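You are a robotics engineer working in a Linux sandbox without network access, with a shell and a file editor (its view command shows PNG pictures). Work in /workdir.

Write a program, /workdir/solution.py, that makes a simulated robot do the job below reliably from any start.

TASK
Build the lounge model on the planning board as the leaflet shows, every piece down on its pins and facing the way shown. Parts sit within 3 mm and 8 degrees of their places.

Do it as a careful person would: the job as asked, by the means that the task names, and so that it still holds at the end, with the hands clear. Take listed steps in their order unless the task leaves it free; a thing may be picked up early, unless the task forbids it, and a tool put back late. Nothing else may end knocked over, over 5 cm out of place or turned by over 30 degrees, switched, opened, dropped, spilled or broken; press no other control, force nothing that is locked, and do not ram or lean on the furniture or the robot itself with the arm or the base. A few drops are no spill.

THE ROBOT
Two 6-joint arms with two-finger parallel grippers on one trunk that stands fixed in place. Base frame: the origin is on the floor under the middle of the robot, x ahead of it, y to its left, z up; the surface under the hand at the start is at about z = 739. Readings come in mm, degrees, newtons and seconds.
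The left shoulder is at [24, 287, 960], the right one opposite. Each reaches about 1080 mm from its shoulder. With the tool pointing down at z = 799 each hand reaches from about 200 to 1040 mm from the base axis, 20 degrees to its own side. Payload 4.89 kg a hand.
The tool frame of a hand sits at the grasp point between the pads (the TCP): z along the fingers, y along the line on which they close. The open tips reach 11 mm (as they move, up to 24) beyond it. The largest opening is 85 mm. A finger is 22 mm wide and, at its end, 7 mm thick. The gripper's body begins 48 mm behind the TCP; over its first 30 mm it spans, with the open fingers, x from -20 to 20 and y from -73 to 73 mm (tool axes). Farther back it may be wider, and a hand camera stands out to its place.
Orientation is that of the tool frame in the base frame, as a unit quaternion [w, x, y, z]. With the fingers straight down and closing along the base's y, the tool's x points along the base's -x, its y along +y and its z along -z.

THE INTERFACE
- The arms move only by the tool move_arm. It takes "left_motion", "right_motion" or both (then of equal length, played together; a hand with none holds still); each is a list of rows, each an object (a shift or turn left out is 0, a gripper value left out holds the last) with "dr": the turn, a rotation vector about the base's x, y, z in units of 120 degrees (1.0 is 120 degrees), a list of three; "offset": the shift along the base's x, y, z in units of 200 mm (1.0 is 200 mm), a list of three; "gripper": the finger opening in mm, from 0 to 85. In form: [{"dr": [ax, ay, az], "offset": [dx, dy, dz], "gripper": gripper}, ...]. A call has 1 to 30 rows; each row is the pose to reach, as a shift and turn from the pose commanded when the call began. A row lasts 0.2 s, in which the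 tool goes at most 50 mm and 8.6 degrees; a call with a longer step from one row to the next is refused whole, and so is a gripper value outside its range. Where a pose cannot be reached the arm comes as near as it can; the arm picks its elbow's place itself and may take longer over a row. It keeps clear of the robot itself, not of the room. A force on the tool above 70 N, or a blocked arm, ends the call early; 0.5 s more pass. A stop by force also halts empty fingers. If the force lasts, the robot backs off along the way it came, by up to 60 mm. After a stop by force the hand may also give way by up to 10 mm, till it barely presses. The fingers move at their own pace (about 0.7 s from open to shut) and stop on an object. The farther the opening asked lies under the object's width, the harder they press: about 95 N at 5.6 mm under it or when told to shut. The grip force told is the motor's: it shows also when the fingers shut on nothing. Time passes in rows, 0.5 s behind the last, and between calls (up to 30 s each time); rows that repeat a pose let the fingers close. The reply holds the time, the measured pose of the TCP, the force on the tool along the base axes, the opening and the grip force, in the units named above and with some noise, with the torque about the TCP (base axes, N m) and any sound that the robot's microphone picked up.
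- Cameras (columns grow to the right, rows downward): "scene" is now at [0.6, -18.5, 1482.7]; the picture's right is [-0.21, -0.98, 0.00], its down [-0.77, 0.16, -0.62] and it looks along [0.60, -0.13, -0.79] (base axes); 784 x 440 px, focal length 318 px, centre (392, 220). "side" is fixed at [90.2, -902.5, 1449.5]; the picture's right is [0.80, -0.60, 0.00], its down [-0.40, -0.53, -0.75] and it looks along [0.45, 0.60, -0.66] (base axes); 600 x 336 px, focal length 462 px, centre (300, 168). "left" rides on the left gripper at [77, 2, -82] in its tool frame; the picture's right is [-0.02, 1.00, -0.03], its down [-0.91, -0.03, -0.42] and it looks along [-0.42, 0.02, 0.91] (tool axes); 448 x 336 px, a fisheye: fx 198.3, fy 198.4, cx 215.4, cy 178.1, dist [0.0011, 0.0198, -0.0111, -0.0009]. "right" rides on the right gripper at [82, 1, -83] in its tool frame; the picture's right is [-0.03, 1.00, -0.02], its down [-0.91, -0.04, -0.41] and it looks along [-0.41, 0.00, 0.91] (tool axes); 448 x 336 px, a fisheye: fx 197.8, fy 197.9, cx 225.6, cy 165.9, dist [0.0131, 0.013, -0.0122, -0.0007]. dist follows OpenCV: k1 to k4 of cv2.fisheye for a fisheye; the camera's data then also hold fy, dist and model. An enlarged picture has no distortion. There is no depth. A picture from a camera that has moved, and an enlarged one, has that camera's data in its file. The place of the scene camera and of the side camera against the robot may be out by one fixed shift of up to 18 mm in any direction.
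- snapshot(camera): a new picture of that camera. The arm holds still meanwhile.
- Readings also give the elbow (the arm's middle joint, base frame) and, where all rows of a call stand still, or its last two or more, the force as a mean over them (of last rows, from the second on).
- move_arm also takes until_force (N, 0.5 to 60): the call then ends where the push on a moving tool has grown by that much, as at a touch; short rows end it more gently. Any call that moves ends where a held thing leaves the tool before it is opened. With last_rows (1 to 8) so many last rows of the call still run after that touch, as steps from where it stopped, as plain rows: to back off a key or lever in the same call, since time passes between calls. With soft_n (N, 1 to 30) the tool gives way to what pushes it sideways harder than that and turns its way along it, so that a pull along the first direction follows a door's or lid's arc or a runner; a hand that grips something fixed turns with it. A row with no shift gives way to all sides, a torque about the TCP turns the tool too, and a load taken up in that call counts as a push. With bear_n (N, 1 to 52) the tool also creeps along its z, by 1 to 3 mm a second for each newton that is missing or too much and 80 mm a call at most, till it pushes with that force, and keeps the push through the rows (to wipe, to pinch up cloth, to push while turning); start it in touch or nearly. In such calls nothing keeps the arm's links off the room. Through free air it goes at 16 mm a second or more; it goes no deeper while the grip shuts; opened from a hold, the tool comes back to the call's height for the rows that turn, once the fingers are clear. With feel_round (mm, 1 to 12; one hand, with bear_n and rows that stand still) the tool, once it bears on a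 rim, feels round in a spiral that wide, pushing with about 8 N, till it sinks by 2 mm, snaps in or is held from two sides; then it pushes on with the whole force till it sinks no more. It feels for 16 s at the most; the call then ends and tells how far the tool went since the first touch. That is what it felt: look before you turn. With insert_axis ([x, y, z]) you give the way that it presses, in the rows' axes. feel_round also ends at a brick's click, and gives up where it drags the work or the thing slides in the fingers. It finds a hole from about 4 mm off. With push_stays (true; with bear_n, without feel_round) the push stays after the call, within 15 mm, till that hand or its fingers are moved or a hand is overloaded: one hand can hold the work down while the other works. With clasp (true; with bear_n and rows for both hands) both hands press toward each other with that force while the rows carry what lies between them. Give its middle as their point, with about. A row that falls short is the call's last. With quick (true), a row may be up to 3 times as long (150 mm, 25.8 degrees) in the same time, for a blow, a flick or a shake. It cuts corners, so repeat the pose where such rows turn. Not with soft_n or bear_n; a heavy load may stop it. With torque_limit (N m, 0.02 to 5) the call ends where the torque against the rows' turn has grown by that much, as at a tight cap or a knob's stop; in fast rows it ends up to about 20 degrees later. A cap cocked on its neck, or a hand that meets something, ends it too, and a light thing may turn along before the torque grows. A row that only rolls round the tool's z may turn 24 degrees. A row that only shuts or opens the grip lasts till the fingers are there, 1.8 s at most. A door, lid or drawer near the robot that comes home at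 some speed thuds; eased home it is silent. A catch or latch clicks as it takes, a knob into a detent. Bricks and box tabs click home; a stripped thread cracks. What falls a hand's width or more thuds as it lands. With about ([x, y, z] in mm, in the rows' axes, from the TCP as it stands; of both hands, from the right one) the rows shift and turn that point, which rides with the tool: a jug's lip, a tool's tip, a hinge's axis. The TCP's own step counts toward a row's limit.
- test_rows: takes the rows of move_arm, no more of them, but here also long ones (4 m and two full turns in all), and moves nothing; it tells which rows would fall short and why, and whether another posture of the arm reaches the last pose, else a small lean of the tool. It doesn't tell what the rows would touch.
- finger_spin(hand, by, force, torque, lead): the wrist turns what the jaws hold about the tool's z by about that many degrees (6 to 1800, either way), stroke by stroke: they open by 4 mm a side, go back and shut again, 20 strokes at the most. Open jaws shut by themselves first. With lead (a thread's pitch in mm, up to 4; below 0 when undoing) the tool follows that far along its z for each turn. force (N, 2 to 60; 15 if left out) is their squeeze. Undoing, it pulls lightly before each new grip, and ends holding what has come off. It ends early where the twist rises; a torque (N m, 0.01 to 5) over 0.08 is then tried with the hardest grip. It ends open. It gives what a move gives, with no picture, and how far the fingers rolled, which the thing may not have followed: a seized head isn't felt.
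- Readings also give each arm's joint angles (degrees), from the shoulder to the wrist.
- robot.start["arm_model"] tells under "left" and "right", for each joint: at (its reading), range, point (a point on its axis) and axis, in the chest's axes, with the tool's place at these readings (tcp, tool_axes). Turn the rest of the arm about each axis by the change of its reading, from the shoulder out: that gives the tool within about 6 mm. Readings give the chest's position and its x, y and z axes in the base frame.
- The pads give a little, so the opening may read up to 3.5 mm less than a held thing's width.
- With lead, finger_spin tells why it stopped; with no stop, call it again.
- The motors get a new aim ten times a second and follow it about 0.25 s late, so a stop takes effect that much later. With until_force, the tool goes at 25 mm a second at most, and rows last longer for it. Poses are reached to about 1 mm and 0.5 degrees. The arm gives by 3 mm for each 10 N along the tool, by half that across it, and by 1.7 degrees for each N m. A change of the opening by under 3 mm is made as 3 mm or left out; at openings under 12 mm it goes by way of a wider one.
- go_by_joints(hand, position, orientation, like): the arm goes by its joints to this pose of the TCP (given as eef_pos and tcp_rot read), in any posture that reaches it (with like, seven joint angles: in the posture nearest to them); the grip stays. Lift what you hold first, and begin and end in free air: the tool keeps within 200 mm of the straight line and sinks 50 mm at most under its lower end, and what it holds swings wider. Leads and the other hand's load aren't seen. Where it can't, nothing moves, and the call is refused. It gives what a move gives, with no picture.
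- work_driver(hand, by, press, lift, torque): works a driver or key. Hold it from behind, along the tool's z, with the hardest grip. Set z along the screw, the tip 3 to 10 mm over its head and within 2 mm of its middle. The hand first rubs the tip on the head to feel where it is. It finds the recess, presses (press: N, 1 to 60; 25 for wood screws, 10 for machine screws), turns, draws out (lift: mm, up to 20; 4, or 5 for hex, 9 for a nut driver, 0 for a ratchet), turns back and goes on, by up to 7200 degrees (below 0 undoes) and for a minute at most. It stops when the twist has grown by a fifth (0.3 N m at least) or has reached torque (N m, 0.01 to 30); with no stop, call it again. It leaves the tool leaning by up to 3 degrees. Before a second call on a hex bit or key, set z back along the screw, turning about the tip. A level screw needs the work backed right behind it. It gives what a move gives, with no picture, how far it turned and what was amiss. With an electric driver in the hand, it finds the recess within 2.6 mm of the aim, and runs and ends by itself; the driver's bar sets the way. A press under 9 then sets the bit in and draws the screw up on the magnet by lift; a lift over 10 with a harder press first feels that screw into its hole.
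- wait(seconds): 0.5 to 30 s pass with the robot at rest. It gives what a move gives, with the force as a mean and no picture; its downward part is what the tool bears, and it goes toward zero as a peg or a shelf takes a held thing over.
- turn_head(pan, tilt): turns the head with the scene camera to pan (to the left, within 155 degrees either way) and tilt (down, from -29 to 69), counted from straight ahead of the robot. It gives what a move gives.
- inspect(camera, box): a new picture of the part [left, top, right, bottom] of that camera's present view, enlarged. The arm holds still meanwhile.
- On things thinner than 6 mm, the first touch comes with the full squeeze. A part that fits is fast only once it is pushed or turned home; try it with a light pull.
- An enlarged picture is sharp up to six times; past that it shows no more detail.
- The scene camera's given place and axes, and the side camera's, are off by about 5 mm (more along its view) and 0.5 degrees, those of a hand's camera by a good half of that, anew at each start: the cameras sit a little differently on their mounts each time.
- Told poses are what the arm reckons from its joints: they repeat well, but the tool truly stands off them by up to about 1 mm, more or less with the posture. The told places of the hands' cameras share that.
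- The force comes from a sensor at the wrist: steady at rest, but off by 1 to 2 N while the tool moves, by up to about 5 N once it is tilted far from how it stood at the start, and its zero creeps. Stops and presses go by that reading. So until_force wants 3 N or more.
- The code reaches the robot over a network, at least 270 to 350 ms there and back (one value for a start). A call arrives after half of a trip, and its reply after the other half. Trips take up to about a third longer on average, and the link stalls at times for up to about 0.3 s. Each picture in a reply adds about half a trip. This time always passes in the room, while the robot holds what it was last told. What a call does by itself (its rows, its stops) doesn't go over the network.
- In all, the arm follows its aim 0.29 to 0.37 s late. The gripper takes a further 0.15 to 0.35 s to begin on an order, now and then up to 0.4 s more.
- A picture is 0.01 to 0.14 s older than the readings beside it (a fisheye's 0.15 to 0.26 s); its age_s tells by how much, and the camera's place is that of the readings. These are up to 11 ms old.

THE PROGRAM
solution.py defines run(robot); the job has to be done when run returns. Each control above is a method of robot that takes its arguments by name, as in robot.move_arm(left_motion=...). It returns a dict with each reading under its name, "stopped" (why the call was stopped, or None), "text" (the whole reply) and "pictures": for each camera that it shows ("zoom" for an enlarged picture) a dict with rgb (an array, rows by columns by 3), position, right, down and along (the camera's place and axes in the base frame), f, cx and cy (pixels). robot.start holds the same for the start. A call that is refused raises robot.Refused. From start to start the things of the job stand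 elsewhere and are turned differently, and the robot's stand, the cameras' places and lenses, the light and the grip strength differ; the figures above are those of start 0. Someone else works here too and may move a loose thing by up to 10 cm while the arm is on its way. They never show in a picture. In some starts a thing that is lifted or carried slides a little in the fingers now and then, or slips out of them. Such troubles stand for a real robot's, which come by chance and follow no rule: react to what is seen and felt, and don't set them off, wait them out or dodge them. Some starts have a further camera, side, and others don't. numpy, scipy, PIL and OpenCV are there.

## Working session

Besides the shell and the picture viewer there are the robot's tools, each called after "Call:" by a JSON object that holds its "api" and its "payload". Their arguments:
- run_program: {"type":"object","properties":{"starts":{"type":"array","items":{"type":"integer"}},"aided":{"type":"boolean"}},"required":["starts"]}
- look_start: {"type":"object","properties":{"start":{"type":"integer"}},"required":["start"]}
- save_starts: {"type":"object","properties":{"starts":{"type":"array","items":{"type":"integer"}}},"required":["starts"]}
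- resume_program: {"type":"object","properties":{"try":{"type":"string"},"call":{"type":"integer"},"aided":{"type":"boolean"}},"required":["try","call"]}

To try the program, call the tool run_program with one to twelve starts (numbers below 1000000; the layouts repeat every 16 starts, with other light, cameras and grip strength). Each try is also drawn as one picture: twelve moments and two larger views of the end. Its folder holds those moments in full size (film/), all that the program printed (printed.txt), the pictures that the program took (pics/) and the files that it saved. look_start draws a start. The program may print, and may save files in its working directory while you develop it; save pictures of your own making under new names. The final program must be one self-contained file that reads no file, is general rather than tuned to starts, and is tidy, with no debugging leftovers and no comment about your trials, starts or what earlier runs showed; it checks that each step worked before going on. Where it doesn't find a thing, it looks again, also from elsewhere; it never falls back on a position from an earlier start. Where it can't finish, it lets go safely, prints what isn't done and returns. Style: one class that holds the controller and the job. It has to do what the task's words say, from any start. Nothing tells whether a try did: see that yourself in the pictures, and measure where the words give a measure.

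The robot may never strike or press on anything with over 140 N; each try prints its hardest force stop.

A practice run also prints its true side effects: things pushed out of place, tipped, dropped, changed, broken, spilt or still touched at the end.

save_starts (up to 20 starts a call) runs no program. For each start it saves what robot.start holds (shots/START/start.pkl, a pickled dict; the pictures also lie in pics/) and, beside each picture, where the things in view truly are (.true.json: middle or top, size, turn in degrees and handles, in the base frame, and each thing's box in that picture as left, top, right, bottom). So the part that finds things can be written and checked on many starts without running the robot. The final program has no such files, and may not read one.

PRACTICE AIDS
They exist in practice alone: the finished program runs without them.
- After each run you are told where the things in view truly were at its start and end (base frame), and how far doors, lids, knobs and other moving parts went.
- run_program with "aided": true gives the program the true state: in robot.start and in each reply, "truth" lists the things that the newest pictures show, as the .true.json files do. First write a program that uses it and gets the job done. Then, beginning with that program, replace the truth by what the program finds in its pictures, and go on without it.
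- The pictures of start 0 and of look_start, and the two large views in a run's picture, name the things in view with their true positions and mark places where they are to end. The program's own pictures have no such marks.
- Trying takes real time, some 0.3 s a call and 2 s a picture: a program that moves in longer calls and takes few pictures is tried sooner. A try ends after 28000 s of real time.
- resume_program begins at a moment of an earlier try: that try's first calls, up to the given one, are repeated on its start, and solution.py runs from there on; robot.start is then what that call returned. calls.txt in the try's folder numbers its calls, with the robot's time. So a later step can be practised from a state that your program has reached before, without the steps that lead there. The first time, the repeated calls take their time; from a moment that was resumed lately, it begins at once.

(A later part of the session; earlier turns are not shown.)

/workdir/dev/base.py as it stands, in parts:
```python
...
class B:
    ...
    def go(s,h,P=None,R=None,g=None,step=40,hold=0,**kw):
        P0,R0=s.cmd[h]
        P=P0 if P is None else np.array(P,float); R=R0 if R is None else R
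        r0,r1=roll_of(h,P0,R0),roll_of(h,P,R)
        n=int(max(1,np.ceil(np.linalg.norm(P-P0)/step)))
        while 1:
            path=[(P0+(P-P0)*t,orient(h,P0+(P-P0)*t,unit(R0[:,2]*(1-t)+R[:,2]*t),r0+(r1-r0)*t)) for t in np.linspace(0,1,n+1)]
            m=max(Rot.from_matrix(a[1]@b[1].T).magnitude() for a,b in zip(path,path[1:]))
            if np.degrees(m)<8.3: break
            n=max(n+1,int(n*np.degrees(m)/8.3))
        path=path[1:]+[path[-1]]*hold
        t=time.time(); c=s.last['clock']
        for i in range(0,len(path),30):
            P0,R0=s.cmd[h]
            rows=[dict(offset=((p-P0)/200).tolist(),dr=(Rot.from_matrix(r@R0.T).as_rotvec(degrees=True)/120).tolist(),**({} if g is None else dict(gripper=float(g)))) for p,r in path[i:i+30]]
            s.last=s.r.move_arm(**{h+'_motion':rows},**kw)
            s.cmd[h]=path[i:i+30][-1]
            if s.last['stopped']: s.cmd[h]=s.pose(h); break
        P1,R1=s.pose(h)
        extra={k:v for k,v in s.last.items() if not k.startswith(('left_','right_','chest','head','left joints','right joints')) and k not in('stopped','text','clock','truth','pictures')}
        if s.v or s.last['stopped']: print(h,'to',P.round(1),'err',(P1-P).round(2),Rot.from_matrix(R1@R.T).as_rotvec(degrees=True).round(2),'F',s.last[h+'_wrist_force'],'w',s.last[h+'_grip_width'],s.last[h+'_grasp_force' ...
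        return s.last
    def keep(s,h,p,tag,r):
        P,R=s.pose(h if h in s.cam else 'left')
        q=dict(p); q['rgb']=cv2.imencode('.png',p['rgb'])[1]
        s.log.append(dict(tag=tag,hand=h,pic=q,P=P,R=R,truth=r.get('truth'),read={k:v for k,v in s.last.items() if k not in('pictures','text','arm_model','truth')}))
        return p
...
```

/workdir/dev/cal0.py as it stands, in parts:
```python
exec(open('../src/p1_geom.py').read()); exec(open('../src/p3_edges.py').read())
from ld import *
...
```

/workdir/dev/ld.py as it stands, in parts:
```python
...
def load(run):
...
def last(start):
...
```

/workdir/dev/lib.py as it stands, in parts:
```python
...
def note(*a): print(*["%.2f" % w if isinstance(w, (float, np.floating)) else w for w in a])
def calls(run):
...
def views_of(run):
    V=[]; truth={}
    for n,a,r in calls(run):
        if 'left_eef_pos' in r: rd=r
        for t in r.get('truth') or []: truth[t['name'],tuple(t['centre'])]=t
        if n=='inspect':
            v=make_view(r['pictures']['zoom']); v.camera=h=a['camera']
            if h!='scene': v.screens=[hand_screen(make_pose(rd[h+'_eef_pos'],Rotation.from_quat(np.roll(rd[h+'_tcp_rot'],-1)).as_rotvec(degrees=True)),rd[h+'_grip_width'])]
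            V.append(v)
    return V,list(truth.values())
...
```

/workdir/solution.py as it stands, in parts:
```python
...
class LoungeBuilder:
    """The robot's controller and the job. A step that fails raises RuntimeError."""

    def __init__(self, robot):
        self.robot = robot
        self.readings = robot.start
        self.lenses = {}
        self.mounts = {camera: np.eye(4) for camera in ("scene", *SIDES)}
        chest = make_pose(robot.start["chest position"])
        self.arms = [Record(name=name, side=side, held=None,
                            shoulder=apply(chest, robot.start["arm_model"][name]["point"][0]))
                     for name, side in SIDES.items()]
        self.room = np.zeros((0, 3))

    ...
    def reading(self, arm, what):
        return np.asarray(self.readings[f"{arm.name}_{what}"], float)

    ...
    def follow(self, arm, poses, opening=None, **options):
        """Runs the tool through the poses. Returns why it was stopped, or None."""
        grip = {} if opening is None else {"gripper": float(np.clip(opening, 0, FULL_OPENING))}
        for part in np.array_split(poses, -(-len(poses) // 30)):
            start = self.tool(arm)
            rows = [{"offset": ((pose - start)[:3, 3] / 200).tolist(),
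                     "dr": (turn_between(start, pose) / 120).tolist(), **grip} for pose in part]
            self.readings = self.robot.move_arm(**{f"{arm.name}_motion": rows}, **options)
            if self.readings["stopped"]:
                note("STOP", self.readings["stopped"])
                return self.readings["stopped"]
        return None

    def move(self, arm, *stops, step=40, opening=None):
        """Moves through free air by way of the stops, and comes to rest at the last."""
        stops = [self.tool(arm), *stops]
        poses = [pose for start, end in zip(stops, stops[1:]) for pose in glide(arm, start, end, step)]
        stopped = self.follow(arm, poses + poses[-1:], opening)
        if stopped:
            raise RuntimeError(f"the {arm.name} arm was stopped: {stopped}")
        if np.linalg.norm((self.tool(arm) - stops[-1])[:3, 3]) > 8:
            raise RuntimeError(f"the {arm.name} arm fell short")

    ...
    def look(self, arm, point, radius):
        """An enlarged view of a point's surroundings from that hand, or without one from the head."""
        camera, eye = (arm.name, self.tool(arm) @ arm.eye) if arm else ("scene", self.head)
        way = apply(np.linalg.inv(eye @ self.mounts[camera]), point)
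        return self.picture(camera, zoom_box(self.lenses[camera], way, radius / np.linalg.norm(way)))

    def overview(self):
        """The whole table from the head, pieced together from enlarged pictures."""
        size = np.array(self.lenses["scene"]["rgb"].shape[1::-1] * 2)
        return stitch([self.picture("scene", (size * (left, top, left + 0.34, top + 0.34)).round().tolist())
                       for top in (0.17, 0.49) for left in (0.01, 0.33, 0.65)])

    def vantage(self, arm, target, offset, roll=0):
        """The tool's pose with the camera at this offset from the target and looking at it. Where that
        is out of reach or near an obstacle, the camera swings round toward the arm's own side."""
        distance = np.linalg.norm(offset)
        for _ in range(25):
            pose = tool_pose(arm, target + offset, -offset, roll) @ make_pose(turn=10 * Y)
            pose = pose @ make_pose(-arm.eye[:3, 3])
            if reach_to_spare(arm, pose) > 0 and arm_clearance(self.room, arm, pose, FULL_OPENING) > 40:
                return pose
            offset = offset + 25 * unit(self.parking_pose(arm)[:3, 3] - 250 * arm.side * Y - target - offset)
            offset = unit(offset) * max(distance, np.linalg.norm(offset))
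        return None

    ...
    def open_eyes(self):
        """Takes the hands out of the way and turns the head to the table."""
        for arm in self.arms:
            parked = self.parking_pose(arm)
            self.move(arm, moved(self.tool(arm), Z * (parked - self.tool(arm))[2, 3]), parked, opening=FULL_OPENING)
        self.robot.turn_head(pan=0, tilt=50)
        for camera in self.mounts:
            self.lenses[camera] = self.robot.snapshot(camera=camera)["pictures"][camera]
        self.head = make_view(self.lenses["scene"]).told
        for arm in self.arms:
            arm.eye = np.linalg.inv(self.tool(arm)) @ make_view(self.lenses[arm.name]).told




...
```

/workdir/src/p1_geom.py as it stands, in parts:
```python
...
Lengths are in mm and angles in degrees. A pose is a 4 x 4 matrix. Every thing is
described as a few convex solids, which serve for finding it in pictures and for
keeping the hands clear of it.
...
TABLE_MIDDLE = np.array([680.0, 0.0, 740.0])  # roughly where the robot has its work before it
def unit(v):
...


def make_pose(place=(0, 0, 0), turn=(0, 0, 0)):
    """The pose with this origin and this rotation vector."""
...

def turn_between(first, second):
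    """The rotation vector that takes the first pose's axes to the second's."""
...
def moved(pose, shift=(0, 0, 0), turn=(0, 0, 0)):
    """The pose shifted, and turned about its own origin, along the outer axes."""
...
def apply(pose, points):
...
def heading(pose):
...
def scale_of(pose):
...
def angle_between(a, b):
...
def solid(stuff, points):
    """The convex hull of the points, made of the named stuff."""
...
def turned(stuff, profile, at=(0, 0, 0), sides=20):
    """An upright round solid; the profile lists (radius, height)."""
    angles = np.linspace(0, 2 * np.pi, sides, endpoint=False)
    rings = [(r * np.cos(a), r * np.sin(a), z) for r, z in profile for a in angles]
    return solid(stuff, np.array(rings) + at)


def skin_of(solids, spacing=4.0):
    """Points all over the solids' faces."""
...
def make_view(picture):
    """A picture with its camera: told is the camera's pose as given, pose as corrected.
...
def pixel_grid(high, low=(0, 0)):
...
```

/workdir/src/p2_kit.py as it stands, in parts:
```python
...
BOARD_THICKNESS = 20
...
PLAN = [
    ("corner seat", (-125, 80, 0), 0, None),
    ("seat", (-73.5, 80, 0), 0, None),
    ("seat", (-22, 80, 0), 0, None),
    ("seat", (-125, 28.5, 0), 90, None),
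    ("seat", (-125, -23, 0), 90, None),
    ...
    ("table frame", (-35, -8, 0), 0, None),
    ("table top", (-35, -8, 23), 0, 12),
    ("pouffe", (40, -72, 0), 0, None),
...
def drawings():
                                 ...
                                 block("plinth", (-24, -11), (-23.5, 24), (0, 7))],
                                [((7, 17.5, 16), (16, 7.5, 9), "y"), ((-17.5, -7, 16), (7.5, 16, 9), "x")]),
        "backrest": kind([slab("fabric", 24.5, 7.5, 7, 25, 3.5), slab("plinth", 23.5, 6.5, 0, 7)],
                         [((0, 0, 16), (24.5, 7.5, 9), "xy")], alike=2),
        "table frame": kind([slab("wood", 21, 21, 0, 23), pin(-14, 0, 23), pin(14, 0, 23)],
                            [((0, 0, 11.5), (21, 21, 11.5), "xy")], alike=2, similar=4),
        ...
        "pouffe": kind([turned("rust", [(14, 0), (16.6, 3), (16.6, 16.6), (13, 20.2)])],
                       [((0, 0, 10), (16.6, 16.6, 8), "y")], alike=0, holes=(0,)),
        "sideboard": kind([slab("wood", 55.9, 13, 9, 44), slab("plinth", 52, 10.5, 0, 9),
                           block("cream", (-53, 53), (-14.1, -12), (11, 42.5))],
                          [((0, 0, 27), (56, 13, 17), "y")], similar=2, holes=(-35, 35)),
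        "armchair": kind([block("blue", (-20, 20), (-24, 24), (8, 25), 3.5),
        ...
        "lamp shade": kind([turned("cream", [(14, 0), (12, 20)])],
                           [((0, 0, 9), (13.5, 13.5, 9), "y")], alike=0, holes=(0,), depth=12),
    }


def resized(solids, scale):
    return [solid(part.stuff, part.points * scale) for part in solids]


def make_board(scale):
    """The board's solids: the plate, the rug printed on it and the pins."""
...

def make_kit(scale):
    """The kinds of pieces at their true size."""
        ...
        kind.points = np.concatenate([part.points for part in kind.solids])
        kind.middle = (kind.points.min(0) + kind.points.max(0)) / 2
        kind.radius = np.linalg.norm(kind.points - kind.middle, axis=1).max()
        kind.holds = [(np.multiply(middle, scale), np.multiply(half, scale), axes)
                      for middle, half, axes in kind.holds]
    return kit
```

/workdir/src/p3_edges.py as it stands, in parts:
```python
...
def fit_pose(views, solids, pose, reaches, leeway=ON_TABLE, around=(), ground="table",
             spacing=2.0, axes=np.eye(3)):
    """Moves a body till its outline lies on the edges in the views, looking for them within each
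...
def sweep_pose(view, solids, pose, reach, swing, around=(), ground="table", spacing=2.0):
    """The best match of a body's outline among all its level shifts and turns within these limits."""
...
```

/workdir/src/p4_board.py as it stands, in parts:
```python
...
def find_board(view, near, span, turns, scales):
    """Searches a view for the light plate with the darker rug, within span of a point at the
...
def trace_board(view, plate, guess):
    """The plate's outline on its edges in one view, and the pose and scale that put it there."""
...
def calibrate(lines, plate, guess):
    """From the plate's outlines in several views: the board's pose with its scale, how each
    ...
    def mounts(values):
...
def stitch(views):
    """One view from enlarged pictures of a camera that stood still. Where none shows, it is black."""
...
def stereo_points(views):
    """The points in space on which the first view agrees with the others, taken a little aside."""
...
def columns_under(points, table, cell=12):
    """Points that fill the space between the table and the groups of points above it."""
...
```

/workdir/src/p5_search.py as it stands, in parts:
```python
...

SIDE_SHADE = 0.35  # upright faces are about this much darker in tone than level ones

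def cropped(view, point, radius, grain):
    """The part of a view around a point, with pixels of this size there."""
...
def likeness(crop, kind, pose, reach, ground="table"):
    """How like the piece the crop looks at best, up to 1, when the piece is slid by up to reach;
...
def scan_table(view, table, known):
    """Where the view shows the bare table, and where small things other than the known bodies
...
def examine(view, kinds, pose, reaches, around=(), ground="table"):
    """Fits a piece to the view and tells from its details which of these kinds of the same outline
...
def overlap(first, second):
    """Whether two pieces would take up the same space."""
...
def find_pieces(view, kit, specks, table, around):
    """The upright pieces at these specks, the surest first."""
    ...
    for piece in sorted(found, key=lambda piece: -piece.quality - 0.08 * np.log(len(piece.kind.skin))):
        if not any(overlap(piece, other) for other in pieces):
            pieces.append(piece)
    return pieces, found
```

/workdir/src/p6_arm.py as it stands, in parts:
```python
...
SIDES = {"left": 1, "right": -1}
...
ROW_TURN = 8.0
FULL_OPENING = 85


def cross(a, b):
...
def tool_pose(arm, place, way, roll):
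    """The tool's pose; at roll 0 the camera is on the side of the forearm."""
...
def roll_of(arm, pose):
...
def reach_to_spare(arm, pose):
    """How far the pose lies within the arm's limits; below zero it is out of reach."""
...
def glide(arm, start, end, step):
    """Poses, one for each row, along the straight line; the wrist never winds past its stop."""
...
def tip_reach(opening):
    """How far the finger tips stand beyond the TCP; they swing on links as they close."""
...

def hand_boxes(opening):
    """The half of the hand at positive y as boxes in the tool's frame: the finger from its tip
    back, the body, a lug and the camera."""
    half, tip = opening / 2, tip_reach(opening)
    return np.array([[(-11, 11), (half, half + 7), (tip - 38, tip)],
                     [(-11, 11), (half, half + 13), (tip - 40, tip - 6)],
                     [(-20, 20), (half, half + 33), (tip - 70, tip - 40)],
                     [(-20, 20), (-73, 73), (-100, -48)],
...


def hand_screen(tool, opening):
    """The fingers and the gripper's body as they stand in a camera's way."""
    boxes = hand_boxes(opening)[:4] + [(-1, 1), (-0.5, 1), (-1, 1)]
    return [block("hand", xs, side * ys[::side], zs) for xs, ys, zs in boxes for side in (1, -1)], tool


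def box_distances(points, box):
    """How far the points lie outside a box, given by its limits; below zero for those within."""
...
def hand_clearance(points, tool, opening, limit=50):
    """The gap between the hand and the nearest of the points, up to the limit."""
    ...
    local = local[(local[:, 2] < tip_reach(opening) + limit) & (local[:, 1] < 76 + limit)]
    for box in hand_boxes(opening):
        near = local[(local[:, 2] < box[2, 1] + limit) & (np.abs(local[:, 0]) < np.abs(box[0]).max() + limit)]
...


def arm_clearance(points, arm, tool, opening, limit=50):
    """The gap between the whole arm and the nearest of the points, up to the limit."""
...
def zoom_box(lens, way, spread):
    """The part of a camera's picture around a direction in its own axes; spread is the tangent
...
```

```bash
cd /workdir && python3 - <<'EOF'
p='src/p6_arm.py'; s=open(p).read()
s=s.replace('''def hand_boxes(opening):
    """The half of the hand at positive y as boxes in the tool's frame: the finger from its tip
    back, the body, a lug and the camera."""''','''def hand_boxes(opening, play):
    """The half of the hand at positive y as boxes in the tool's frame: the finger from its tip
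    back, with room to open by play, the body, a lug and the camera."""''')
s=s.replace("half + 7)","half + play + 7)").replace("half + 13)","half + play + 13)").replace("half + 33)","half + play + 33)")
s=s.replace("hand_boxes(opening)[:4]","hand_boxes(opening, 0)[:4]").replace("for box in hand_boxes(opening):","for box in hand_boxes(opening, FINGER_PLAY):")
s=s.replace("FULL_OPENING = 85\n","FULL_OPENING = 85\nFINGER_PLAY = 4  # between each open finger and the piece\n")
open(p,'w').write(s)
p='src/p5_search.py'; s=open(p).read()
s=s.replace('''        if not any(overlap(piece, other) for other in pieces):
            pieces.append(piece)
    return pieces, found''','''        if piece.quality > FAIR_MATCH and not any(overlap(piece, other) for other in pieces):
            pieces.append(piece)
    return pieces''').replace("SIDE_SHADE = 0.35","FAIR_MATCH = 0.52\nSIDE_SHADE = 0.35")
open(p,'w').write(s)
p='src/p2_kit.py'; s=open(p).read()
s=s.replace('''[((0, 0, 27), (56, 13, 17), "y")], similar=2''','''[((x, 0, 27), (20, 13, 17), "y") for x in (0, -36, 36)]
                          + [((x, 0, 22), (16, 10.5, 22), "z") for x in (0, -36, 36)], similar=2''')
s=s.replace("(16.6, 16.6, 8)","(6, 16.6, 8)").replace("(13.5, 13.5, 9)","(6, 13.5, 9)")
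s=s.replace('''        kind.middle = (kind.points.min(0) + kind.points.max(0)) / 2
''','''        kind.box = np.array([kind.points.min(0), kind.points.max(0)]).T
        kind.middle = kind.box.mean(1)
        kind.balance = np.average([part.middle for part in kind.solids], 0,
                                  [ConvexHull(part.points).volume for part in kind.solids])
''')
s=s.replace('''                      for middle, half, axes in kind.holds]
''','''                      for middle, half, axes in kind.holds]
        kind.rests = resting_poses(kind)
''')
s=s.replace('''def make_kit''','''def resting_poses(kind):
    """The ways in which a piece can lie on a level surface through the origin, upright first."""
    planes = ConvexHull(kind.points).equations
    heights = -(planes[:, :3] @ kind.balance + planes[:, 3])
    rests = [np.eye(4)]
    for down in (Z, X, Y, -X, -Y)[:{0: 2, 1: 5, 2: 3}[kind.alike]]:
        for _ in range(20):
            face = (planes[:, :3] @ down / heights).argmax()
            down = planes[face, :3]
        turn = Rotation.align_vectors([-Z], [down])[0].as_rotvec(degrees=True)
        if all(angle_between(-down, rest[2, :3]) > 10 for rest in rests):
            rests.append(make_pose(-planes[face, 3] * Z, turn))
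    return rests


def same_poses(kind, pose):
    """All poses in which the piece takes up the same space; for a round one, a choice of them."""
    return [pose @ make_pose(turn=turn * Z) for turn in np.arange(0, 360, 360 / (kind.alike or 20))]


def make_kit''')
s=s.replace('''def resized(solids, scale):
    return [solid(part.stuff, part.points * scale) for part in solids]
''','''def resized(solids, scale, pose=np.eye(4)):
    return [solid(part.stuff, apply(pose, part.points * scale)) for part in solids]
''')
open(p,'w').write(s)
p='src/p1_geom.py'; s=open(p).read()
s=s.replace("angles = np.linspace(0, 2 * np.pi, sides, endpoint=False)","angles = (np.arange(sides) + 0.5) * 2 * np.pi / sides")
open(p,'w').write(s)
EOF
cat > src/p7_plan.py <<'EOF'
# -------------------------------------------------------------------------- planning

REGRIP_COST = 5


def grasps_of(kind):
    """The ways of holding a piece: the tool's pose in the piece's frame, the width between the
    fingers, and a cost that grows as the pads get less hold."""
    grasps = []
    for middle, half, axes in kind.holds:
        for axis, sign, lean in itertools.product(axes, (1, -1), range(0, 360, 15)):
            closing = np.eye(3)["xyz".index(axis)]
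            width = 2 * half @ closing
            face = np.stack(np.meshgrid(*[[0] if c else np.arange(0.5 - h, h) for c, h in zip(closing, half)]), -1)
            way = make_pose(turn=lean * closing)[:3, :3] @ (X if axis == "z" else -Z)
            frame = make_pose(middle)
            frame[:3, :3] = np.array([cross(sign * closing, way), sign * closing, way]).T
            face, skin = face.reshape(-1, 3) @ frame[:3, :3], (kind.skin - middle) @ frame[:3, :3]
            beside, between = skin[np.abs(skin[:, 1]) > width / 2 + 1.5], skin[np.abs(skin[:, 0]) < 23]
            for bite in range(-8, 13, 2):
                contact = np.sum((np.abs(face[:, 0]) < 11) & (face[:, 2] < bite))
                tool = make_pose((bite - tip_reach(width)) * Z)
                if contact > 50 and between[:, 2].min() > tool[2, 3] - 44 and hand_clearance(beside, tool, width, 5) > 3:
                    grasps.append(Record(pose=frame @ tool, width=width, contact=min(contact, 350),
                                         lever=np.linalg.norm((middle - kind.balance)[:2])))
    most = max(grasp.contact for grasp in grasps)
    for grasp in grasps:
        grasp.cost = 2.5 * np.log(most / grasp.contact) + (grasp.lever / 25) ** 2
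    return grasps


def shortfall(value, wanted):
    return max(1 - value / wanted, 0) ** 2


def within(points, place, distance):
    return points[np.linalg.norm((points - place)[:, :2], axis=1) < distance]


def table_clearance(tool, opening, table):
    """The gap between the hand and the table."""
    boxes = hand_boxes(opening, FINGER_PLAY)
    upward = tool[2, :3] * (1, -np.sign(tool[2, 1]), 1)
    return tool[2, 3] + (boxes * upward[:, None]).min(2).sum(1).min() - table


def holding_costs(arms, grasps, pose, scene):
    """For each arm and grasp, how awkward it is to hold a piece in this pose; infinite where it
    cannot be done. The scene gives the table's level and points on the things and on the room."""
    costs = np.full((len(arms), len(grasps)), np.inf)
    things = within(scene.things, pose[:3, 3], 170)
    for column, grasp in enumerate(grasps):
        tool = pose @ grasp.pose
        if tool[2, 2] > -0.48 or (gap := table_clearance(tool, grasp.width, scene.table)) < 1.5:
            continue
        spares = [min(reach_to_spare(arm, tool), reach_to_spare(arm, moved(tool, 80 * Z)) + 3) for arm in arms]
        if max(spares) < 0 or (gap := min(gap, hand_clearance(things, tool, grasp.width, 6))) < 1:
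            continue
        for row, (arm, spare) in enumerate(zip(arms, spares)):
            if spare >= 0:
                costs[row, column] = ((angle_between(tool[:3, 2], -Z) / 28) ** 2 + 4 * shortfall(gap, 6)
                                      + 2 * shortfall(spare, 25) + (roll_of(arm, tool) / 250) ** 2
                                      + 12 * shortfall(arm_clearance(scene.room, arm, tool, grasp.width, 35), 35))
    return costs


def plan_carry(arms, grasps, starts, goals, stops, scene):
    """The first leg of the easiest way to bring a piece from where it lies, given as all its same
    poses, to one of the goals; it may be set down at stops to change the grip or the hand."""
    def costs_at(poses):
        return np.array([holding_costs(arms, grasps, pose, scene) for pose in poses])

    holding = np.array([grasp.cost for grasp in grasps])
    taking, leaving = costs_at(starts) + holding, costs_at(goals)
    if np.isfinite(taking.min()) and (taking.min(0) + leaving.min(0)).min() > taking.min() + leaving.min() + REGRIP_COST and stops:
        at_goals, at_stops = leaving, costs_at(stops)
        for _ in range(3):
            onward = (at_stops + holding + leaving.min(0)).min((1, 2), keepdims=True) + REGRIP_COST
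            leaving = np.concatenate([at_goals, at_stops + onward])
    total = taking.min(0) + leaving.min(0)
    arm, grasp = np.unravel_index(total.argmin(), total.shape)
    end = leaving[:, arm, grasp].argmin()
    return Record(cost=total.min(), free=np.isfinite(taking.min()), arm=arms[arm], grasp=grasps[grasp],
                  start=starts[taking[:, arm, grasp].argmin()], end=[*goals, *stops][end], last=end < len(goals))


def plan_route(arm, start, end, opening, scene):
    """Stops on a way through free air: the lowest that keeps the arm and its load clear."""
    things = scene.things[scene.things[:, 2] > scene.table + 8][::3]

    def margins(tool):
        near = within(things, tool[:3, 3], 200)
        gap = hand_clearance(near, tool, opening, 20)
        if arm.held:
            gap = box_distances(apply(np.linalg.inv(tool @ arm.grip), near), arm.held.kind.box).min(initial=gap)
        return np.array([gap, arm_clearance(scene.room, arm, tool, opening, 35), min(reach_to_spare(arm, tool), 0)])

    def lifted(tool, height, pull):
        return moved(tool, max(scene.table + height - tool[2, 3], 0) * Z + pull * unit((arm.home - tool[:3, 3]) * (1, 1, 0)))

    wanted = np.minimum(margins(start), margins(end)) - 3
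    routes = []
    for height, pull in itertools.product((0, 110, 150, 220, 320, 440), (0, 70, 180)):
        stops = [lifted(start, height, pull), lifted(end, height, pull), end]
        poses = [pose for a, b in zip([start, *stops], stops) for pose in glide(arm, a, b, 20)]
        routes.append((np.max([wanted - margins(pose) for pose in poses]), stops))
        if routes[-1][0] <= 0:
            break
    note("route", len(routes), min(route[0] for route in routes))
    return min(routes, key=lambda route: route[0])[1]


EOF
cat > src/p8_job.py <<'EOF'
# --------------------------------------------------------------------------- the job


class LoungeBuilder:
    """The robot's controller and the job. A step that fails raises RuntimeError."""

    def __init__(self, robot):
        self.robot = robot
        self.readings = robot.start
        self.lenses = {}
        self.mounts = {camera: np.eye(4) for camera in ("scene", *SIDES)}
        self.arms = []
        for name, side in SIDES.items():
            shoulder = np.add(robot.start["chest position"], robot.start["arm_model"][name]["point"][0])
            self.arms.append(Record(name=name, side=side, shoulder=shoulder, held=None,
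                                    home=shoulder + (350, side * 40, 260)))
        self.head = self.table = self.scale = self.kit = self.board = self.plate = None
        self.room = self.bare = np.zeros((0, 3))
        self.loose = []  # pieces with their poses in the base frame
        self.built = []  # pieces with their poses in the board's frame

    # ----- controller

    def reading(self, arm, what):
        return np.asarray(self.readings[f"{arm.name}_{what}"], float)

    def opening(self, arm):
        return float(self.reading(arm, "grip_width"))

    def tool(self, arm):
        turn = Rotation.from_quat(np.roll(self.reading(arm, "tcp_rot"), -1))
        return make_pose(self.reading(arm, "eef_pos"), turn.as_rotvec(degrees=True))

    def follow(self, arm, poses, opening=None, **options):
        """Runs the tool through the poses. Returns why it was stopped, or None."""
        fingers = {} if opening is None else {"gripper": float(np.clip(opening, 0, FULL_OPENING))}
        for part in np.array_split(poses, -(-len(poses) // 30)):
            start = self.tool(arm)
            rows = [{"offset": ((pose - start)[:3, 3] / 200).tolist(),
                     "dr": (turn_between(start, pose) / 120).tolist(), **fingers} for pose in part]
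            self.readings = self.robot.move_arm(**{f"{arm.name}_motion": rows}, **options)
            stopped = self.readings["stopped"]
            if arm.held and self.opening(arm) < arm.width - 3:
                piece, arm.held = arm.held, None
                piece.pose = self.tool(arm) @ arm.grip
                raise RuntimeError(f"the {piece.kind.name} slipped out of the fingers")
            if stopped:
                return stopped
        return None

    def move(self, arm, *stops, step=40, opening=None):
        """Moves through free air by way of the stops, and comes to rest at the last."""
        stops = [self.tool(arm), *stops]
        poses = [pose for start, end in zip(stops, stops[1:]) for pose in glide(arm, start, end, step)]
        stopped = self.follow(arm, poses + poses[-1:], opening)
        if stopped:
            raise RuntimeError(f"the {arm.name} arm was stopped: {stopped}")
        if np.linalg.norm((self.tool(arm) - stops[-1])[:3, 3]) > 8:
            raise RuntimeError(f"the {arm.name} arm fell short")

    def feel(self, arm, pose, force, step):
        """Moves slowly toward the pose. Tells whether the tool met something on the way."""
        return bool(self.follow(arm, glide(arm, self.tool(arm), pose, step), until_force=force))

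    def rise(self, arm, height):
        self.move(arm, moved(self.tool(arm), height * Z), step=15)

    def set_fingers(self, arm, opening):
        self.follow(arm, [self.tool(arm)] * 3, opening)

    def travel(self, arm, pose, opening=None):
        """Goes round everything to a pose in free air, once the other arm is out of the way."""
        for other in self.arms:
            if other is not arm:
                self.park(other)
        width = max(self.opening(arm), opening or 0)
        self.move(arm, *plan_route(arm, self.tool(arm), pose, width, self.scene(arm.held)), opening=opening)

    def park(self, arm):
        if np.linalg.norm(self.tool(arm)[:3, 3] - arm.home) > 20:
            home = tool_pose(arm, arm.home, -Z, 0)
            self.move(arm, *plan_route(arm, self.tool(arm), home, self.opening(arm), self.scene(arm.held)))

    # ----- cameras

    def picture(self, camera, box):
        view = make_view(self.robot.inspect(camera=camera, box=box)["pictures"]["zoom"])
        view.camera, view.pose = camera, view.told @ self.mounts[camera]
        view.screens = [hand_screen(self.tool(arm), self.opening(arm)) for arm in self.arms if arm.name == camera]
        return view

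    def look(self, arm, point, radius):
        """An enlarged view of a point's surroundings from that hand, or without one from the head."""
        camera, eye = (arm.name, self.tool(arm) @ arm.eye) if arm else ("scene", self.head)
        way = apply(np.linalg.inv(eye @ self.mounts[camera]), point)
        return self.picture(camera, zoom_box(self.lenses[camera], way, min(radius / np.linalg.norm(way), 0.66)))

    def overview(self):
        """The whole table from the head, pieced together from enlarged pictures."""
        size = np.array(self.lenses["scene"]["rgb"].shape[1::-1] * 2)
        return stitch([self.picture("scene", (size * (left, top, left + 0.34, top + 0.34)).round().tolist())
                       for top in (0.17, 0.49) for left in (0.01, 0.33, 0.65)])

    def vantage(self, arm, target, offset, roll=0):
        """The tool's pose with the camera at this offset from the target and looking at it. Where that
        is out of reach or near an obstacle, the camera swings round toward the robot."""
        distance = np.linalg.norm(offset)
        for _ in range(40):
            pose = tool_pose(arm, target + offset, -offset, roll) @ make_pose(turn=10 * Y) @ make_pose(-arm.eye[:3, 3])
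            if reach_to_spare(arm, pose) > 5 and arm_clearance(self.room, arm, pose, FULL_OPENING) > 40:
                return pose
            offset = offset + 25 * unit(arm.home + 80 * Z - target - offset)
            offset = unit(offset) * max(distance, np.linalg.norm(offset))
        raise RuntimeError("there is no room for the camera")

    # ----- what is where

    def model(self):
        """The board with all that is built on it, as one body."""
        return self.plate + [part for piece in self.built for part in piece.solids], self.board

    def neighbours(self, piece):
        """The bodies near enough to hide a part of this piece or to show behind it."""
        return [self.model()] + [(other.kind.solids, other.pose) for other in self.loose
                                 if other is not piece and np.linalg.norm((other.pose - piece.pose)[:3, 3]) < 160]

    def scene(self, without=None):
        """All that a hand has to keep clear of."""
        things = [apply(piece.pose, piece.kind.skin) for piece in self.loose if piece is not without]
        things += [apply(self.board @ piece.pose, piece.kind.skin) for piece in self.built]
        things.append(apply(self.board, self.plate_skin))
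        return Record(table=self.table, things=np.concatenate(things), room=self.room)

    def place_of(self, step):
        """The pose on the board that the leaflet gives for this step's piece."""
        _, place, turn, _ = PLAN[step]
        return make_pose(np.multiply(place, self.scale), turn * Z)

    def free_spots(self, piece, count):
        """Places on the bare table, roomy and handy for both arms, where the piece can be set down."""
        scene = self.scene(piece)
        grid = pixel_grid((20, 35)).reshape(-1, 2) * 25 + TABLE_MIDDLE[:2] - (300, 425)
        bare = np.unique(np.rint(self.bare[:, :2] / 10), axis=0) * 10
        radius = piece.kind.radius + 25
        grid = grid[KDTree(bare).query_ball_point(grid, radius, return_length=True) > 0.9 * np.pi * (radius / 10) ** 2]
        gaps = KDTree(np.r_[scene.things, scene.room][:, :2]).query(grid)[0] - piece.kind.radius
        merits = np.minimum(gaps, 70) - 0.15 * np.linalg.norm(grid - TABLE_MIDDLE[:2] + (120, 0), axis=1)
        spots = []
        for spot, gap in zip(grid[np.argsort(-merits)], gaps[np.argsort(-merits)]):
            if gap > 10 and len(spots) < count and all(np.linalg.norm(spot - other[:2]) > 200 for other in spots):
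                spots.append(np.r_[spot, self.table])
        return spots

    def stops(self, piece, rests):
        """Poses for setting the piece down, resting in one of these ways."""
        poses = [make_pose(spot, turn * Z) for spot in self.free_spots(piece, 3) for turn in range(0, 360, 30)]
        return [pose @ moved(rest, apply(rest, piece.kind.middle) * (-1, -1, 0)) for pose in poses for rest in rests]

    # ----- getting to know the work

    def open_eyes(self):
        """Takes the hands out of the way and turns the head to the table."""
        for arm in self.arms:
            self.move(arm, moved(self.tool(arm), (arm.home[2] - self.tool(arm)[2, 3]) * Z),
                      tool_pose(arm, arm.home, -Z, 0), opening=FULL_OPENING)
        self.robot.turn_head(pan=0, tilt=50)
        for camera in self.mounts:
            self.lenses[camera] = self.robot.snapshot(camera=camera)["pictures"][camera]
        self.head = make_view(self.lenses["scene"]).told
        for arm in self.arms:
            arm.eye = np.linalg.inv(self.tool(arm)) @ make_view(self.lenses[arm.name]).told

    def map_room(self):
        """Finds what stands up from the table, by pictures from high above it."""
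        points = []
        for arm in self.arms:
            for target, offset in (((-170, 620, 60), (-130, -170, 540)), ((220, 580, 120), (-360, -150, 500)),
                                   ((250, 130, 120), (-380, 120, 500))):
                target = TABLE_MIDDLE + np.multiply(target, (1, arm.side, 1))
                pose = self.vantage(arm, target, np.multiply(offset, (1, arm.side, 1)))
                views = []
                for aside in (0 * X, 70 * arm.side * pose[:3, 1], 60 * pose[:3, 0]):
                    self.move(arm, moved(pose, aside))
                    views.append(self.look(arm, target + aside, 400))
                points.append(stereo_points(views))
            self.move(arm, tool_pose(arm, arm.home, -Z, 0))
        points = np.concatenate(points)
        return points[(np.abs(points - TABLE_MIDDLE - 150 * X) < (600, 1000, 450)).all(1)]

    def measure_board(self, overview):
        """Finds the board, and from views all round it the table's level, the kit's scale and the
        true places of the cameras."""
        plate = make_board(1)[:2]
        match, guess = find_board(overview, TABLE_MIDDLE + BOARD_THICKNESS * Z, 450,
                                  np.arange(0, 360, 2.5), np.arange(0.85, 1.18, 0.025))
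        if match < 0.6:
            raise RuntimeError("the planning board is not to be seen")
        line, guess = trace_board(overview, plate, guess)
        lines, middle = [line], guess[:3, 3]
        self.adopt_board(guess)
        for arm in self.arms:
            back = unit((arm.shoulder - middle) * (1, 1, 0))
            for distance, slant, swing, roll in ((420, 0.2, 0, 0), (350, 0.7, 70, 90), (250, 0.25, 0, 160),
                                                 (260, 0.8, 0, 0), (350, 0.7, -70, -90), (240, 0.25, 0, -100)):
                offset = distance * unit(Z + slant * apply(make_pose(turn=swing * Z), back))
                self.travel(arm, self.vantage(arm, middle, offset, roll))
                view = self.look(arm, middle, 220)
                match, pose = find_board(view, middle, 70, heading(guess) + np.linspace(-3, 3, 5),
                                         scale_of(guess) * np.arange(0.86, 1.15, 0.015))
                lines.append(trace_board(view, plate, pose)[0])
        board, self.mounts, supports = calibrate(lines, plate, guess)
        self.adopt_board(board)
        note("board", self.board[:3, 3], heading(board), self.table, self.scale * 340, np.array(supports))
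        if min(supports) < 0.5:
            raise RuntimeError("the views of the planning board do not agree")

    def adopt_board(self, pose):
        self.scale = scale_of(pose)
        self.board = make_pose(pose[:3, 3], heading(pose) * Z)
        self.table = pose[2, 3] - BOARD_THICKNESS * self.scale
        self.plate, self.kit = make_board(self.scale), make_kit(self.scale)
        skin = skin_of(self.plate[:1] + self.plate[2:], 5)
        self.plate_skin = skin[skin[:, 2] > -BOARD_THICKNESS / 2]

    def track_board(self, view, around=()):
        """Follows the board, which lies loose, through a small shift."""
        solids, pose = self.model()
        pose = sweep_pose(view, solids, pose, 10, 0, around, spacing=3)
        fit = fit_pose([view], solids, pose, (4, 2, 1), around=around, spacing=3)
        note("track board", (fit.pose - self.board)[:2, 3], heading(fit.pose) - heading(self.board), fit.support, len(fit.lines[0].points))
        if fit.support < 0.4:
            raise RuntimeError("the board is not where it was")
        self.board = fit.pose

    def take_stock(self, view):
        """Finds the board and all loose pieces anew in an overview."""
        match, pose = find_board(view, self.board[:3, 3], 200, heading(self.board) + np.arange(-60, 61, 2), [self.scale])
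        self.board = make_pose(pose[:3, 3], heading(pose) * Z)
        self.track_board(view)
        self.bare, specks = scan_table(view, self.table, [self.model()])
        missing = [name for name, *_ in PLAN[len(self.built):]]
        earlier, self.loose = self.loose, []
        kit = {name: kind for name, kind in self.kit.items() if any(twin.name in missing for twin in kind.twins)}
        for piece in find_pieces(view, kit, specks, self.table, [self.model()]):
            if piece.kind.name in missing:
                missing.remove(piece.kind.name)
                self.loose.append(piece)
                note("found", piece.kind.name, piece.pose[:2, 3], heading(piece.pose), piece.quality)
        note("missing", missing)

    def survey(self):
        self.open_eyes()
        points = self.map_room()
        self.room = columns_under(points, TABLE_MIDDLE[2] + 40)
        self.measure_board(self.overview())
        for arm in self.arms:
            self.park(arm)
        self.take_stock(self.overview())
        apart = KDTree(self.scene().things).query(points)[0] > 22
        self.room = columns_under(points[apart], self.table)

    # ----- handling a piece

    def check_piece(self, arm, piece, reach):
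        """Takes a close look at a loose piece and corrects what is known of it."""
        kind, around = piece.kind, self.neighbours(piece)
        middle = apply(piece.pose, kind.middle)
        view = self.look(arm, middle, 1.2 * kind.radius + reach + 10)
        _, pose = likeness(cropped(view, middle, 1.8 * kind.radius + reach + 10, 1.2), kind, piece.pose, reach)
        seen = examine(view, [kind, *[twin for twin in kind.twins if twin is not kind]], pose, (4, 2, 1), around)
        note("look", kind.name, (seen.pose - piece.pose)[:2, 3], turn_between(piece.pose, seen.pose)[2], seen.quality, seen.support, np.array(seen.scores))
        if seen.quality < FAIR_MATCH:
            raise RuntimeError(f"the {kind.name} is not where it was")
        piece.kind, piece.pose = seen.kind, seen.pose

    def pick_up(self, piece, carry):
        """Takes the piece as planned. Returns False if it lies otherwise than the plan assumed."""
        arm, grasp, kind = carry.arm, carry.grasp, piece.kind
        piece.pose = carry.start
        opening = grasp.width + 2 * FINGER_PLAY
        tips = apply(piece.pose @ grasp.pose, [(x, 0, tip_reach(opening)) for x in (-11, 11)])[:, 2].min()
        just_above = min(apply(piece.pose, kind.points)[:, 2].max() + 8 - tips, 50)
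        self.travel(arm, moved(piece.pose @ grasp.pose, 80 * Z), opening)
        self.check_piece(arm, piece, 20)
        if (piece.kind is not kind or np.linalg.norm((piece.pose - carry.start)[:3, 3]) > 5
                or np.linalg.norm(turn_between(piece.pose, carry.start)) > 6):
            return False
        self.move(arm, moved(piece.pose @ grasp.pose, just_above * Z), step=20)
        self.check_piece(arm, piece, 6)
        if self.feel(arm, piece.pose @ grasp.pose, 5, 4):
            raise RuntimeError(f"the fingers met something beside the {kind.name}")
        self.set_fingers(arm, grasp.width - 6)
        note("grip", self.opening(arm), grasp.width, self.reading(arm, "grasp_force"), (np.linalg.inv(self.tool(arm)) @ piece.pose @ grasp.pose)[:3, 3])
        if abs(self.opening(arm) - grasp.width) > 3:
            self.set_fingers(arm, opening)
            raise RuntimeError(f"the fingers did not get hold of the {kind.name}")
        arm.held, arm.width = piece, self.opening(arm)
        miss = (np.linalg.inv(self.tool(arm)) @ piece.pose @ grasp.pose)[:3, 3]
        arm.grip = arm.sight = moved(np.linalg.inv(grasp.pose), miss * (1, 0, 1))
        self.sight_held(arm)
        self.rise(arm, 60)
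        return True

    def sight_held(self, arm):
        """How the held piece seems to sit in the hand, as the hand's camera shows it."""
        tool, kind = self.tool(arm), arm.held.kind
        arm.held.pose = tool @ arm.sight
        view = self.look(arm, apply(arm.held.pose, kind.middle), 1.2 * kind.radius + 12)
        fit = fit_pose([view], kind.solids, arm.held.pose, (3, 1.5, 1), (3, 0.5, 3, 0, 5, 0),
                       self.neighbours(arm.held), spacing=1.5, axes=tool[:3, :3])
        sight = np.linalg.inv(tool) @ fit.pose
        note("held", (sight - arm.sight)[:3, 3], turn_between(arm.sight, sight)[1], fit.support)
        arm.sight = sight

    def let_go(self, arm):
        """Opens the fingers a little and draws the hand away upward."""
        arm.held.pose, arm.held = self.tool(arm) @ arm.grip, None
        self.set_fingers(arm, arm.width + 2 * FINGER_PLAY)
        self.rise(arm, 70)

    def set_down(self, arm, pose):
        """Puts the held piece on the table."""
        piece, tool = arm.held, pose @ np.linalg.inv(arm.grip)
        self.travel(arm, moved(tool, 60 * Z))
        if not self.feel(arm, moved(tool, 6 * Z), 5, 5):
            self.feel(arm, moved(tool, -5 * Z), 4, 1.5)
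        self.let_go(arm)
        piece.pose = pose

    def push_home(self, arm, place, nudges):
        """Lowers the held piece onto its pins at this place of the board, trying it with each of the
        nudges in turn. Tells whether it went all the way down."""
        piece = arm.held

        def tool_at(height, nudge=(0, 0)):
            tool = self.board @ place @ np.linalg.inv(arm.grip)
            return moved(tool, height * Z + nudge @ unit(tool[:3, :2].T * (1, 1, 0)))

        self.travel(arm, tool_at(50))
        for nudge in nudges:
            self.sight_held(arm)
            aim = (self.board @ place)[:3, 3] + 30 * self.tool(arm)[:3, 0]
            self.track_board(self.look(arm, aim, 120), [([solid("hand", piece.kind.points)], self.tool(arm) @ arm.grip)])
            if not self.feel(arm, tool_at(piece.kind.depth + 3, nudge), 6, 5):
                note("above", (np.linalg.inv(tool_at(0)) @ self.tool(arm))[:3, 3])
                self.feel(arm, tool_at(-5, nudge), 8, 2)
            height = (self.tool(arm) - tool_at(0))[2, 3]
            note("pushed", nudge, height, (np.linalg.inv(tool_at(0)) @ self.tool(arm))[:3, 3], self.reading(arm, "wrist_force") @ self.tool(arm)[:3, :3], self.readings["stopped"] is not None)
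            if height < 2.5:
                return True
            self.rise(arm, 50 - height)
        return False

    def add_to_model(self, arm, place):
        """Lets go of the piece that sits on its pins, and makes sure that it stays there."""
        piece = arm.held
        self.let_go(arm)
        view = self.look(arm, (self.board @ place)[:3, 3], 100)
        self.track_board(view, [(piece.kind.solids, self.board @ place)])
        fit = fit_pose([view], piece.kind.solids, self.board @ place, (3, 1.5, 1), around=[self.model()])
        note("placed", piece.kind.name, (fit.pose - self.board @ place)[:2, 3], turn_between(self.board @ place, fit.pose)[2], fit.support)
        self.loose = [other for other in self.loose if other is not piece]
        self.built.append(Record(kind=piece.kind, pose=place, solids=resized(piece.kind.solids, 1, place)))

    # ----- the leaflet's steps

    def advance(self):
        """Does one carry toward the next step of the leaflet."""
        step = len(self.built)
        kind = self.kit[PLAN[step][0]]
        goals = same_poses(kind, self.board @ self.place_of(step))
        pieces = [piece for piece in self.loose if piece.kind is kind]
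        if not pieces:
            raise RuntimeError(f"no {kind.name} is to be seen")
        grasps = grasps_of(kind)
        for regrip in (False, True):
            carries = [plan_carry(self.arms, grasps, same_poses(kind, piece.pose), goals,
                                  self.stops(piece, kind.rests[:1]) if regrip else [], self.scene(piece)) for piece in pieces]
            piece, carry = min(zip(pieces, carries), key=lambda pair: pair[1].cost)
            if carry.cost < REGRIP_COST + 2:
                break
        note("PLAN", step, kind.name, piece.pose[:2, 3], carry.arm.name, carry.cost, carry.last, "w", carry.grasp.width, "contact", carry.grasp.contact, "lean", angle_between((carry.start @ carry.grasp.pose)[:3, 2], -Z))
        if not np.isfinite(carry.cost):
            raise RuntimeError(f"the {kind.name} cannot be reached")
        place = np.linalg.inv(self.board) @ carry.end
        if not self.pick_up(piece, carry):
            return
        arm = carry.arm
        if not carry.last:
            self.set_down(arm, carry.end)
        elif self.push_home(arm, place, NUDGES[:1] if kind.name == "table top" else NUDGES):
            self.add_to_model(arm, place)
        else:
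            if kind.name == "table top":
                arm.grip = arm.grip @ make_pose(turn=90 * Z)
            self.put_aside(arm)

    def put_aside(self, arm):
        """Sets the held piece down on a free spot."""
        piece = arm.held
        upward = (self.tool(arm) @ arm.grip)[2, :3]
        stops = self.stops(piece, [max(piece.kind.rests, key=lambda rest: rest[2, :3] @ upward)])
        grasp, scene = Record(pose=np.linalg.inv(arm.grip), width=arm.width), self.scene(piece)
        self.set_down(arm, min(stops, key=lambda stop: holding_costs([arm], [grasp], stop, scene).item()))

    def withdraw(self):
        """Puts down what the hands hold and takes them away from the work."""
        for arm in self.arms:
            if self.tool(arm)[2, 3] < self.table + 110:
                self.rise(arm, 60)
            if arm.held:
                self.put_aside(arm)
            self.park(arm)

    def build(self):
        self.survey()
        setbacks = 0
        for _ in range(3 * len(PLAN)):
            if len(self.built) == len(PLAN) or setbacks > 5:
                break
            try:
                self.advance()
            except (RuntimeError, self.robot.Refused) as trouble:
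                print(f"Step {len(self.built) + 1}: {trouble}; looking again.")
                note("TROUBLE", trouble)
                setbacks += 1
                self.withdraw()
                self.take_stock(self.overview())
        self.withdraw()
        self.look(None, self.board[:3, 3], 170)
        print("built", len(self.built))


NUDGES = np.array([(0, 0), (1.6, 0), (-1.6, 0), (0, 1.6), (0, -1.6), (3.2, 0), (-3.2, 0)])


def run(robot):
    LoungeBuilder(robot).build()
EOF
cat > dev/replay.py <<'EOF'
"""Replays a logged run against the present sources: python3 replay.py RUN [-q]"""
from lib import *
class Done(BaseException): pass
class Fake:
    class Refused(Exception): pass
    def __init__(s,run,upto=1e9): s.it=calls(run); s.start=next(s.it)[2]; s.n=0; s.upto=upto
    def __getattr__(s,name):
        def call(**a):
            if s.n>=s.upto: raise Done('upto')
            try: n,args,r=next(s.it)
            except StopIteration: raise Done('end of log')
            if n!=name: raise Done(f'diverged at {s.n+1}: {name} vs logged {n}')
            if isinstance(r,str): raise s.Refused(r)
            s.n+=1; return r
        return call
if __name__=='__main__':
    r=Fake(sys.argv[1]); b=LoungeBuilder(r)
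    try: b.build()
    except Done as e: print(e)
EOF
cd dev; cat > t8.py <<'EOF'
from lib import *
from replay import Fake
st=int(sys.argv[1]); run=f'009_start{st}'
b=LoungeBuilder(Fake(run)); V,T=views_of(run); pan,B,T,M=pickle.load(open(f'/tmp/pan{st}.pkl','rb'))
b.adopt_board(B); import lib; n=lib.note; lib.note=lambda *a:0
P=np.concatenate([stereo_points(V[i:i+3]) for i in (6,9,18,21)]); P=P[P[:,0]>230]; b.take_stock(pan)
b.room=columns_under(P[KDTree(b.scene().things).query(P)[0]>22],b.table)
if st==104: print({k.name:[r[2,:3].round(2).tolist() for r in k.rests[1:]] for k in b.kit.values()})
def pick(piece,c):
    if c.last:
        place=np.linalg.inv(b.board)@c.end; b.loose=[o for o in b.loose if o is not piece]; b.built.append(Record(kind=piece.kind,pose=place,solids=[]))
    else: piece.pose=c.end
    print(piece.kind.name,c.arm.name[0],'%.1f'%c.cost,'' if c.last else 'REGRIP','w%.0f c%d l%.0f'%(c.grasp.width,c.grasp.contact,angle_between((c.start@c.grasp.pose)[:3,2],-Z)),'%.0fs'%(time.time()-t),end='; ',flush=True)
b.pick_up=pick
while len(b.built)<19: t=time.time(); b.advance()
print()
EOF
export OMP_NUM_THREADS=1 OPENBLAS_NUM_THREADS=1; (timeout 550 python3 t8.py 104 > /tmp/o1 2>&1 & timeout 550 python3 t8.py 117 > /tmp/o2 2>&1; wait); cat /tmp/o1 /tmp/o2
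```

```text
{'corner seat': [[-0.14, 0.14, -0.98], [-1.0, 0.0, 0.0], [0.0, -1.0, 0.0], [1.0, 0.0, 0.0], [0.0, 1.0, 0.0]], 'seat': [[0.0, 0.17, -0.99], [-1.0, 0.0, 0.0], [0.0, -1.0, 0.0], [1.0, 0.0, 0.0], [0.0, 1.0, 0.0]], 'armrest': [[-0.0, 0.0, -1.0], [-1.0, 0.0, 0.0], [0.0, -1.0, 0.0]], 'corner backrest': [[-0.0, 0.0, -1.0], [-0.71, 0.71, -0.01], [0.0, -1.0, 0.0], [1.0, 0.0, 0.0]], 'backrest': [[-0.0, 0.0, -1.0], [-1.0, 0.0, 0.0], [0.0, -1.0, 0.0]], 'table frame': [[-0.0, 0.0, -1.0], [-1.0, 0.0, 0.0], [0.0, -1.0, 0.0]], 'table top': [[-0.0, 0.0, -1.0], [-1.0, 0.0, 0.0], [0.0, -1.0, 0.0]], 'pouffe': [[-0.0, 0.0, -1.0], [-1.0, 0.0, 0.0]], 'sideboard': [[-0.0, 0.0, -1.0], [-1.0, 0.0, 0.0], [0.0, -1.0, 0.0], [1.0, 0.0, 0.0], [0.0, 1.0, 0.0]], 'armchair': [[0.0, 0.39, -0.92], [-1.0, 0.0, 0.0], [0.0, -1.0, 0.0], [1.0, 0.0, 0.0], [0.0, 1.0, 0.0]], 'lamp stand': [[-0.0, 0.0, -1.0], [-1.0, 0.0, 0.0]], 'lamp shade': [[-0.0, 0.0, -1.0], [-1.0, 0.0, -0.1]]}
corner seat l 1.4  w48 c308 l15 2s; seat l 2.7  w48 c324 l30 4s; seat l 3.9  w48 c324 l30 1s; seat r 5.3  w48 c324 l30 2s; seat l 2.1  w48 c342 l15 1s; armrest r 4.2  w15 c128 l15 2s; armrest r 2.7  w15 c154 l0 3s; corner backrest l 1.5  w15 c322 l15 1s; backrest r 9.5 REGRIP w15 c321 l15 64s; backrest l 3.6  w15 c299 l30 4s; backrest l 18.7 REGRIP w15 c322 l15 67s; backrest l 6.1  w15 c302 l45 5s; backrest r 13.1 REGRIP w47 c219 l15 24s; backrest l 0.0  w15 c350 l0 3s; backrest r 40.4  w15 c55 l30 2s; table frame r 0.3  w41 c330 l0 2s; table top l 3.9  w50 c110 l0 1s; pouffe r 1.6  w32 c132 l0 3s; Traceback (most recent call last):
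  File "/workdir/dev/t8.py", line 15, in <module>
    while len(b.built)<19: t=time.time(); b.advance()
                                          ~~~~~~~~~^^
  File "/workdir/src/p8_job.py", line 384, in advance
    raise RuntimeError(f"the {kind.name} cannot be reached")
RuntimeError: the sideboard cannot be reached
corner seat l 0.4  w53 c330 l0 1s; seat l 0.1  w53 c350 l0 5s; seat l 0.1  w53 c350 l0 5s; seat l 0.2  w53 c350 l0 3s; seat l 0.3  w53 c350 l0 2s; armrest r 1.9  w17 c198 l0 4s; armrest r 1.9  w17 c198 l0 2s; corner backrest r 0.7  w16 c350 l0 1s; backrest l 0.1  w16 c350 l0 9s; backrest r 0.1  w16 c350 l0 5s; backrest r 5.6 REGRIP w52 c304 l0 55s; backrest l 0.0  w16 c350 l0 4s; backrest r 6.5 REGRIP w52 c282 l15 30s; backrest l 0.0  w16 c350 l0 2s; table frame l 0.0  w45 c350 l0 2s; table top l 2.5  w56 c132 l0 2s; pouffe l 0.9  w36 c182 l0 7s; sideboard r 0.1  w28 c350 l0 2s; armchair r 0.4  w51 c350 l0 1s; lamp stand r 0.0  w6 c204 l0 13s; lamp shade r 1.0  w29 c169 l0 8s; 
```

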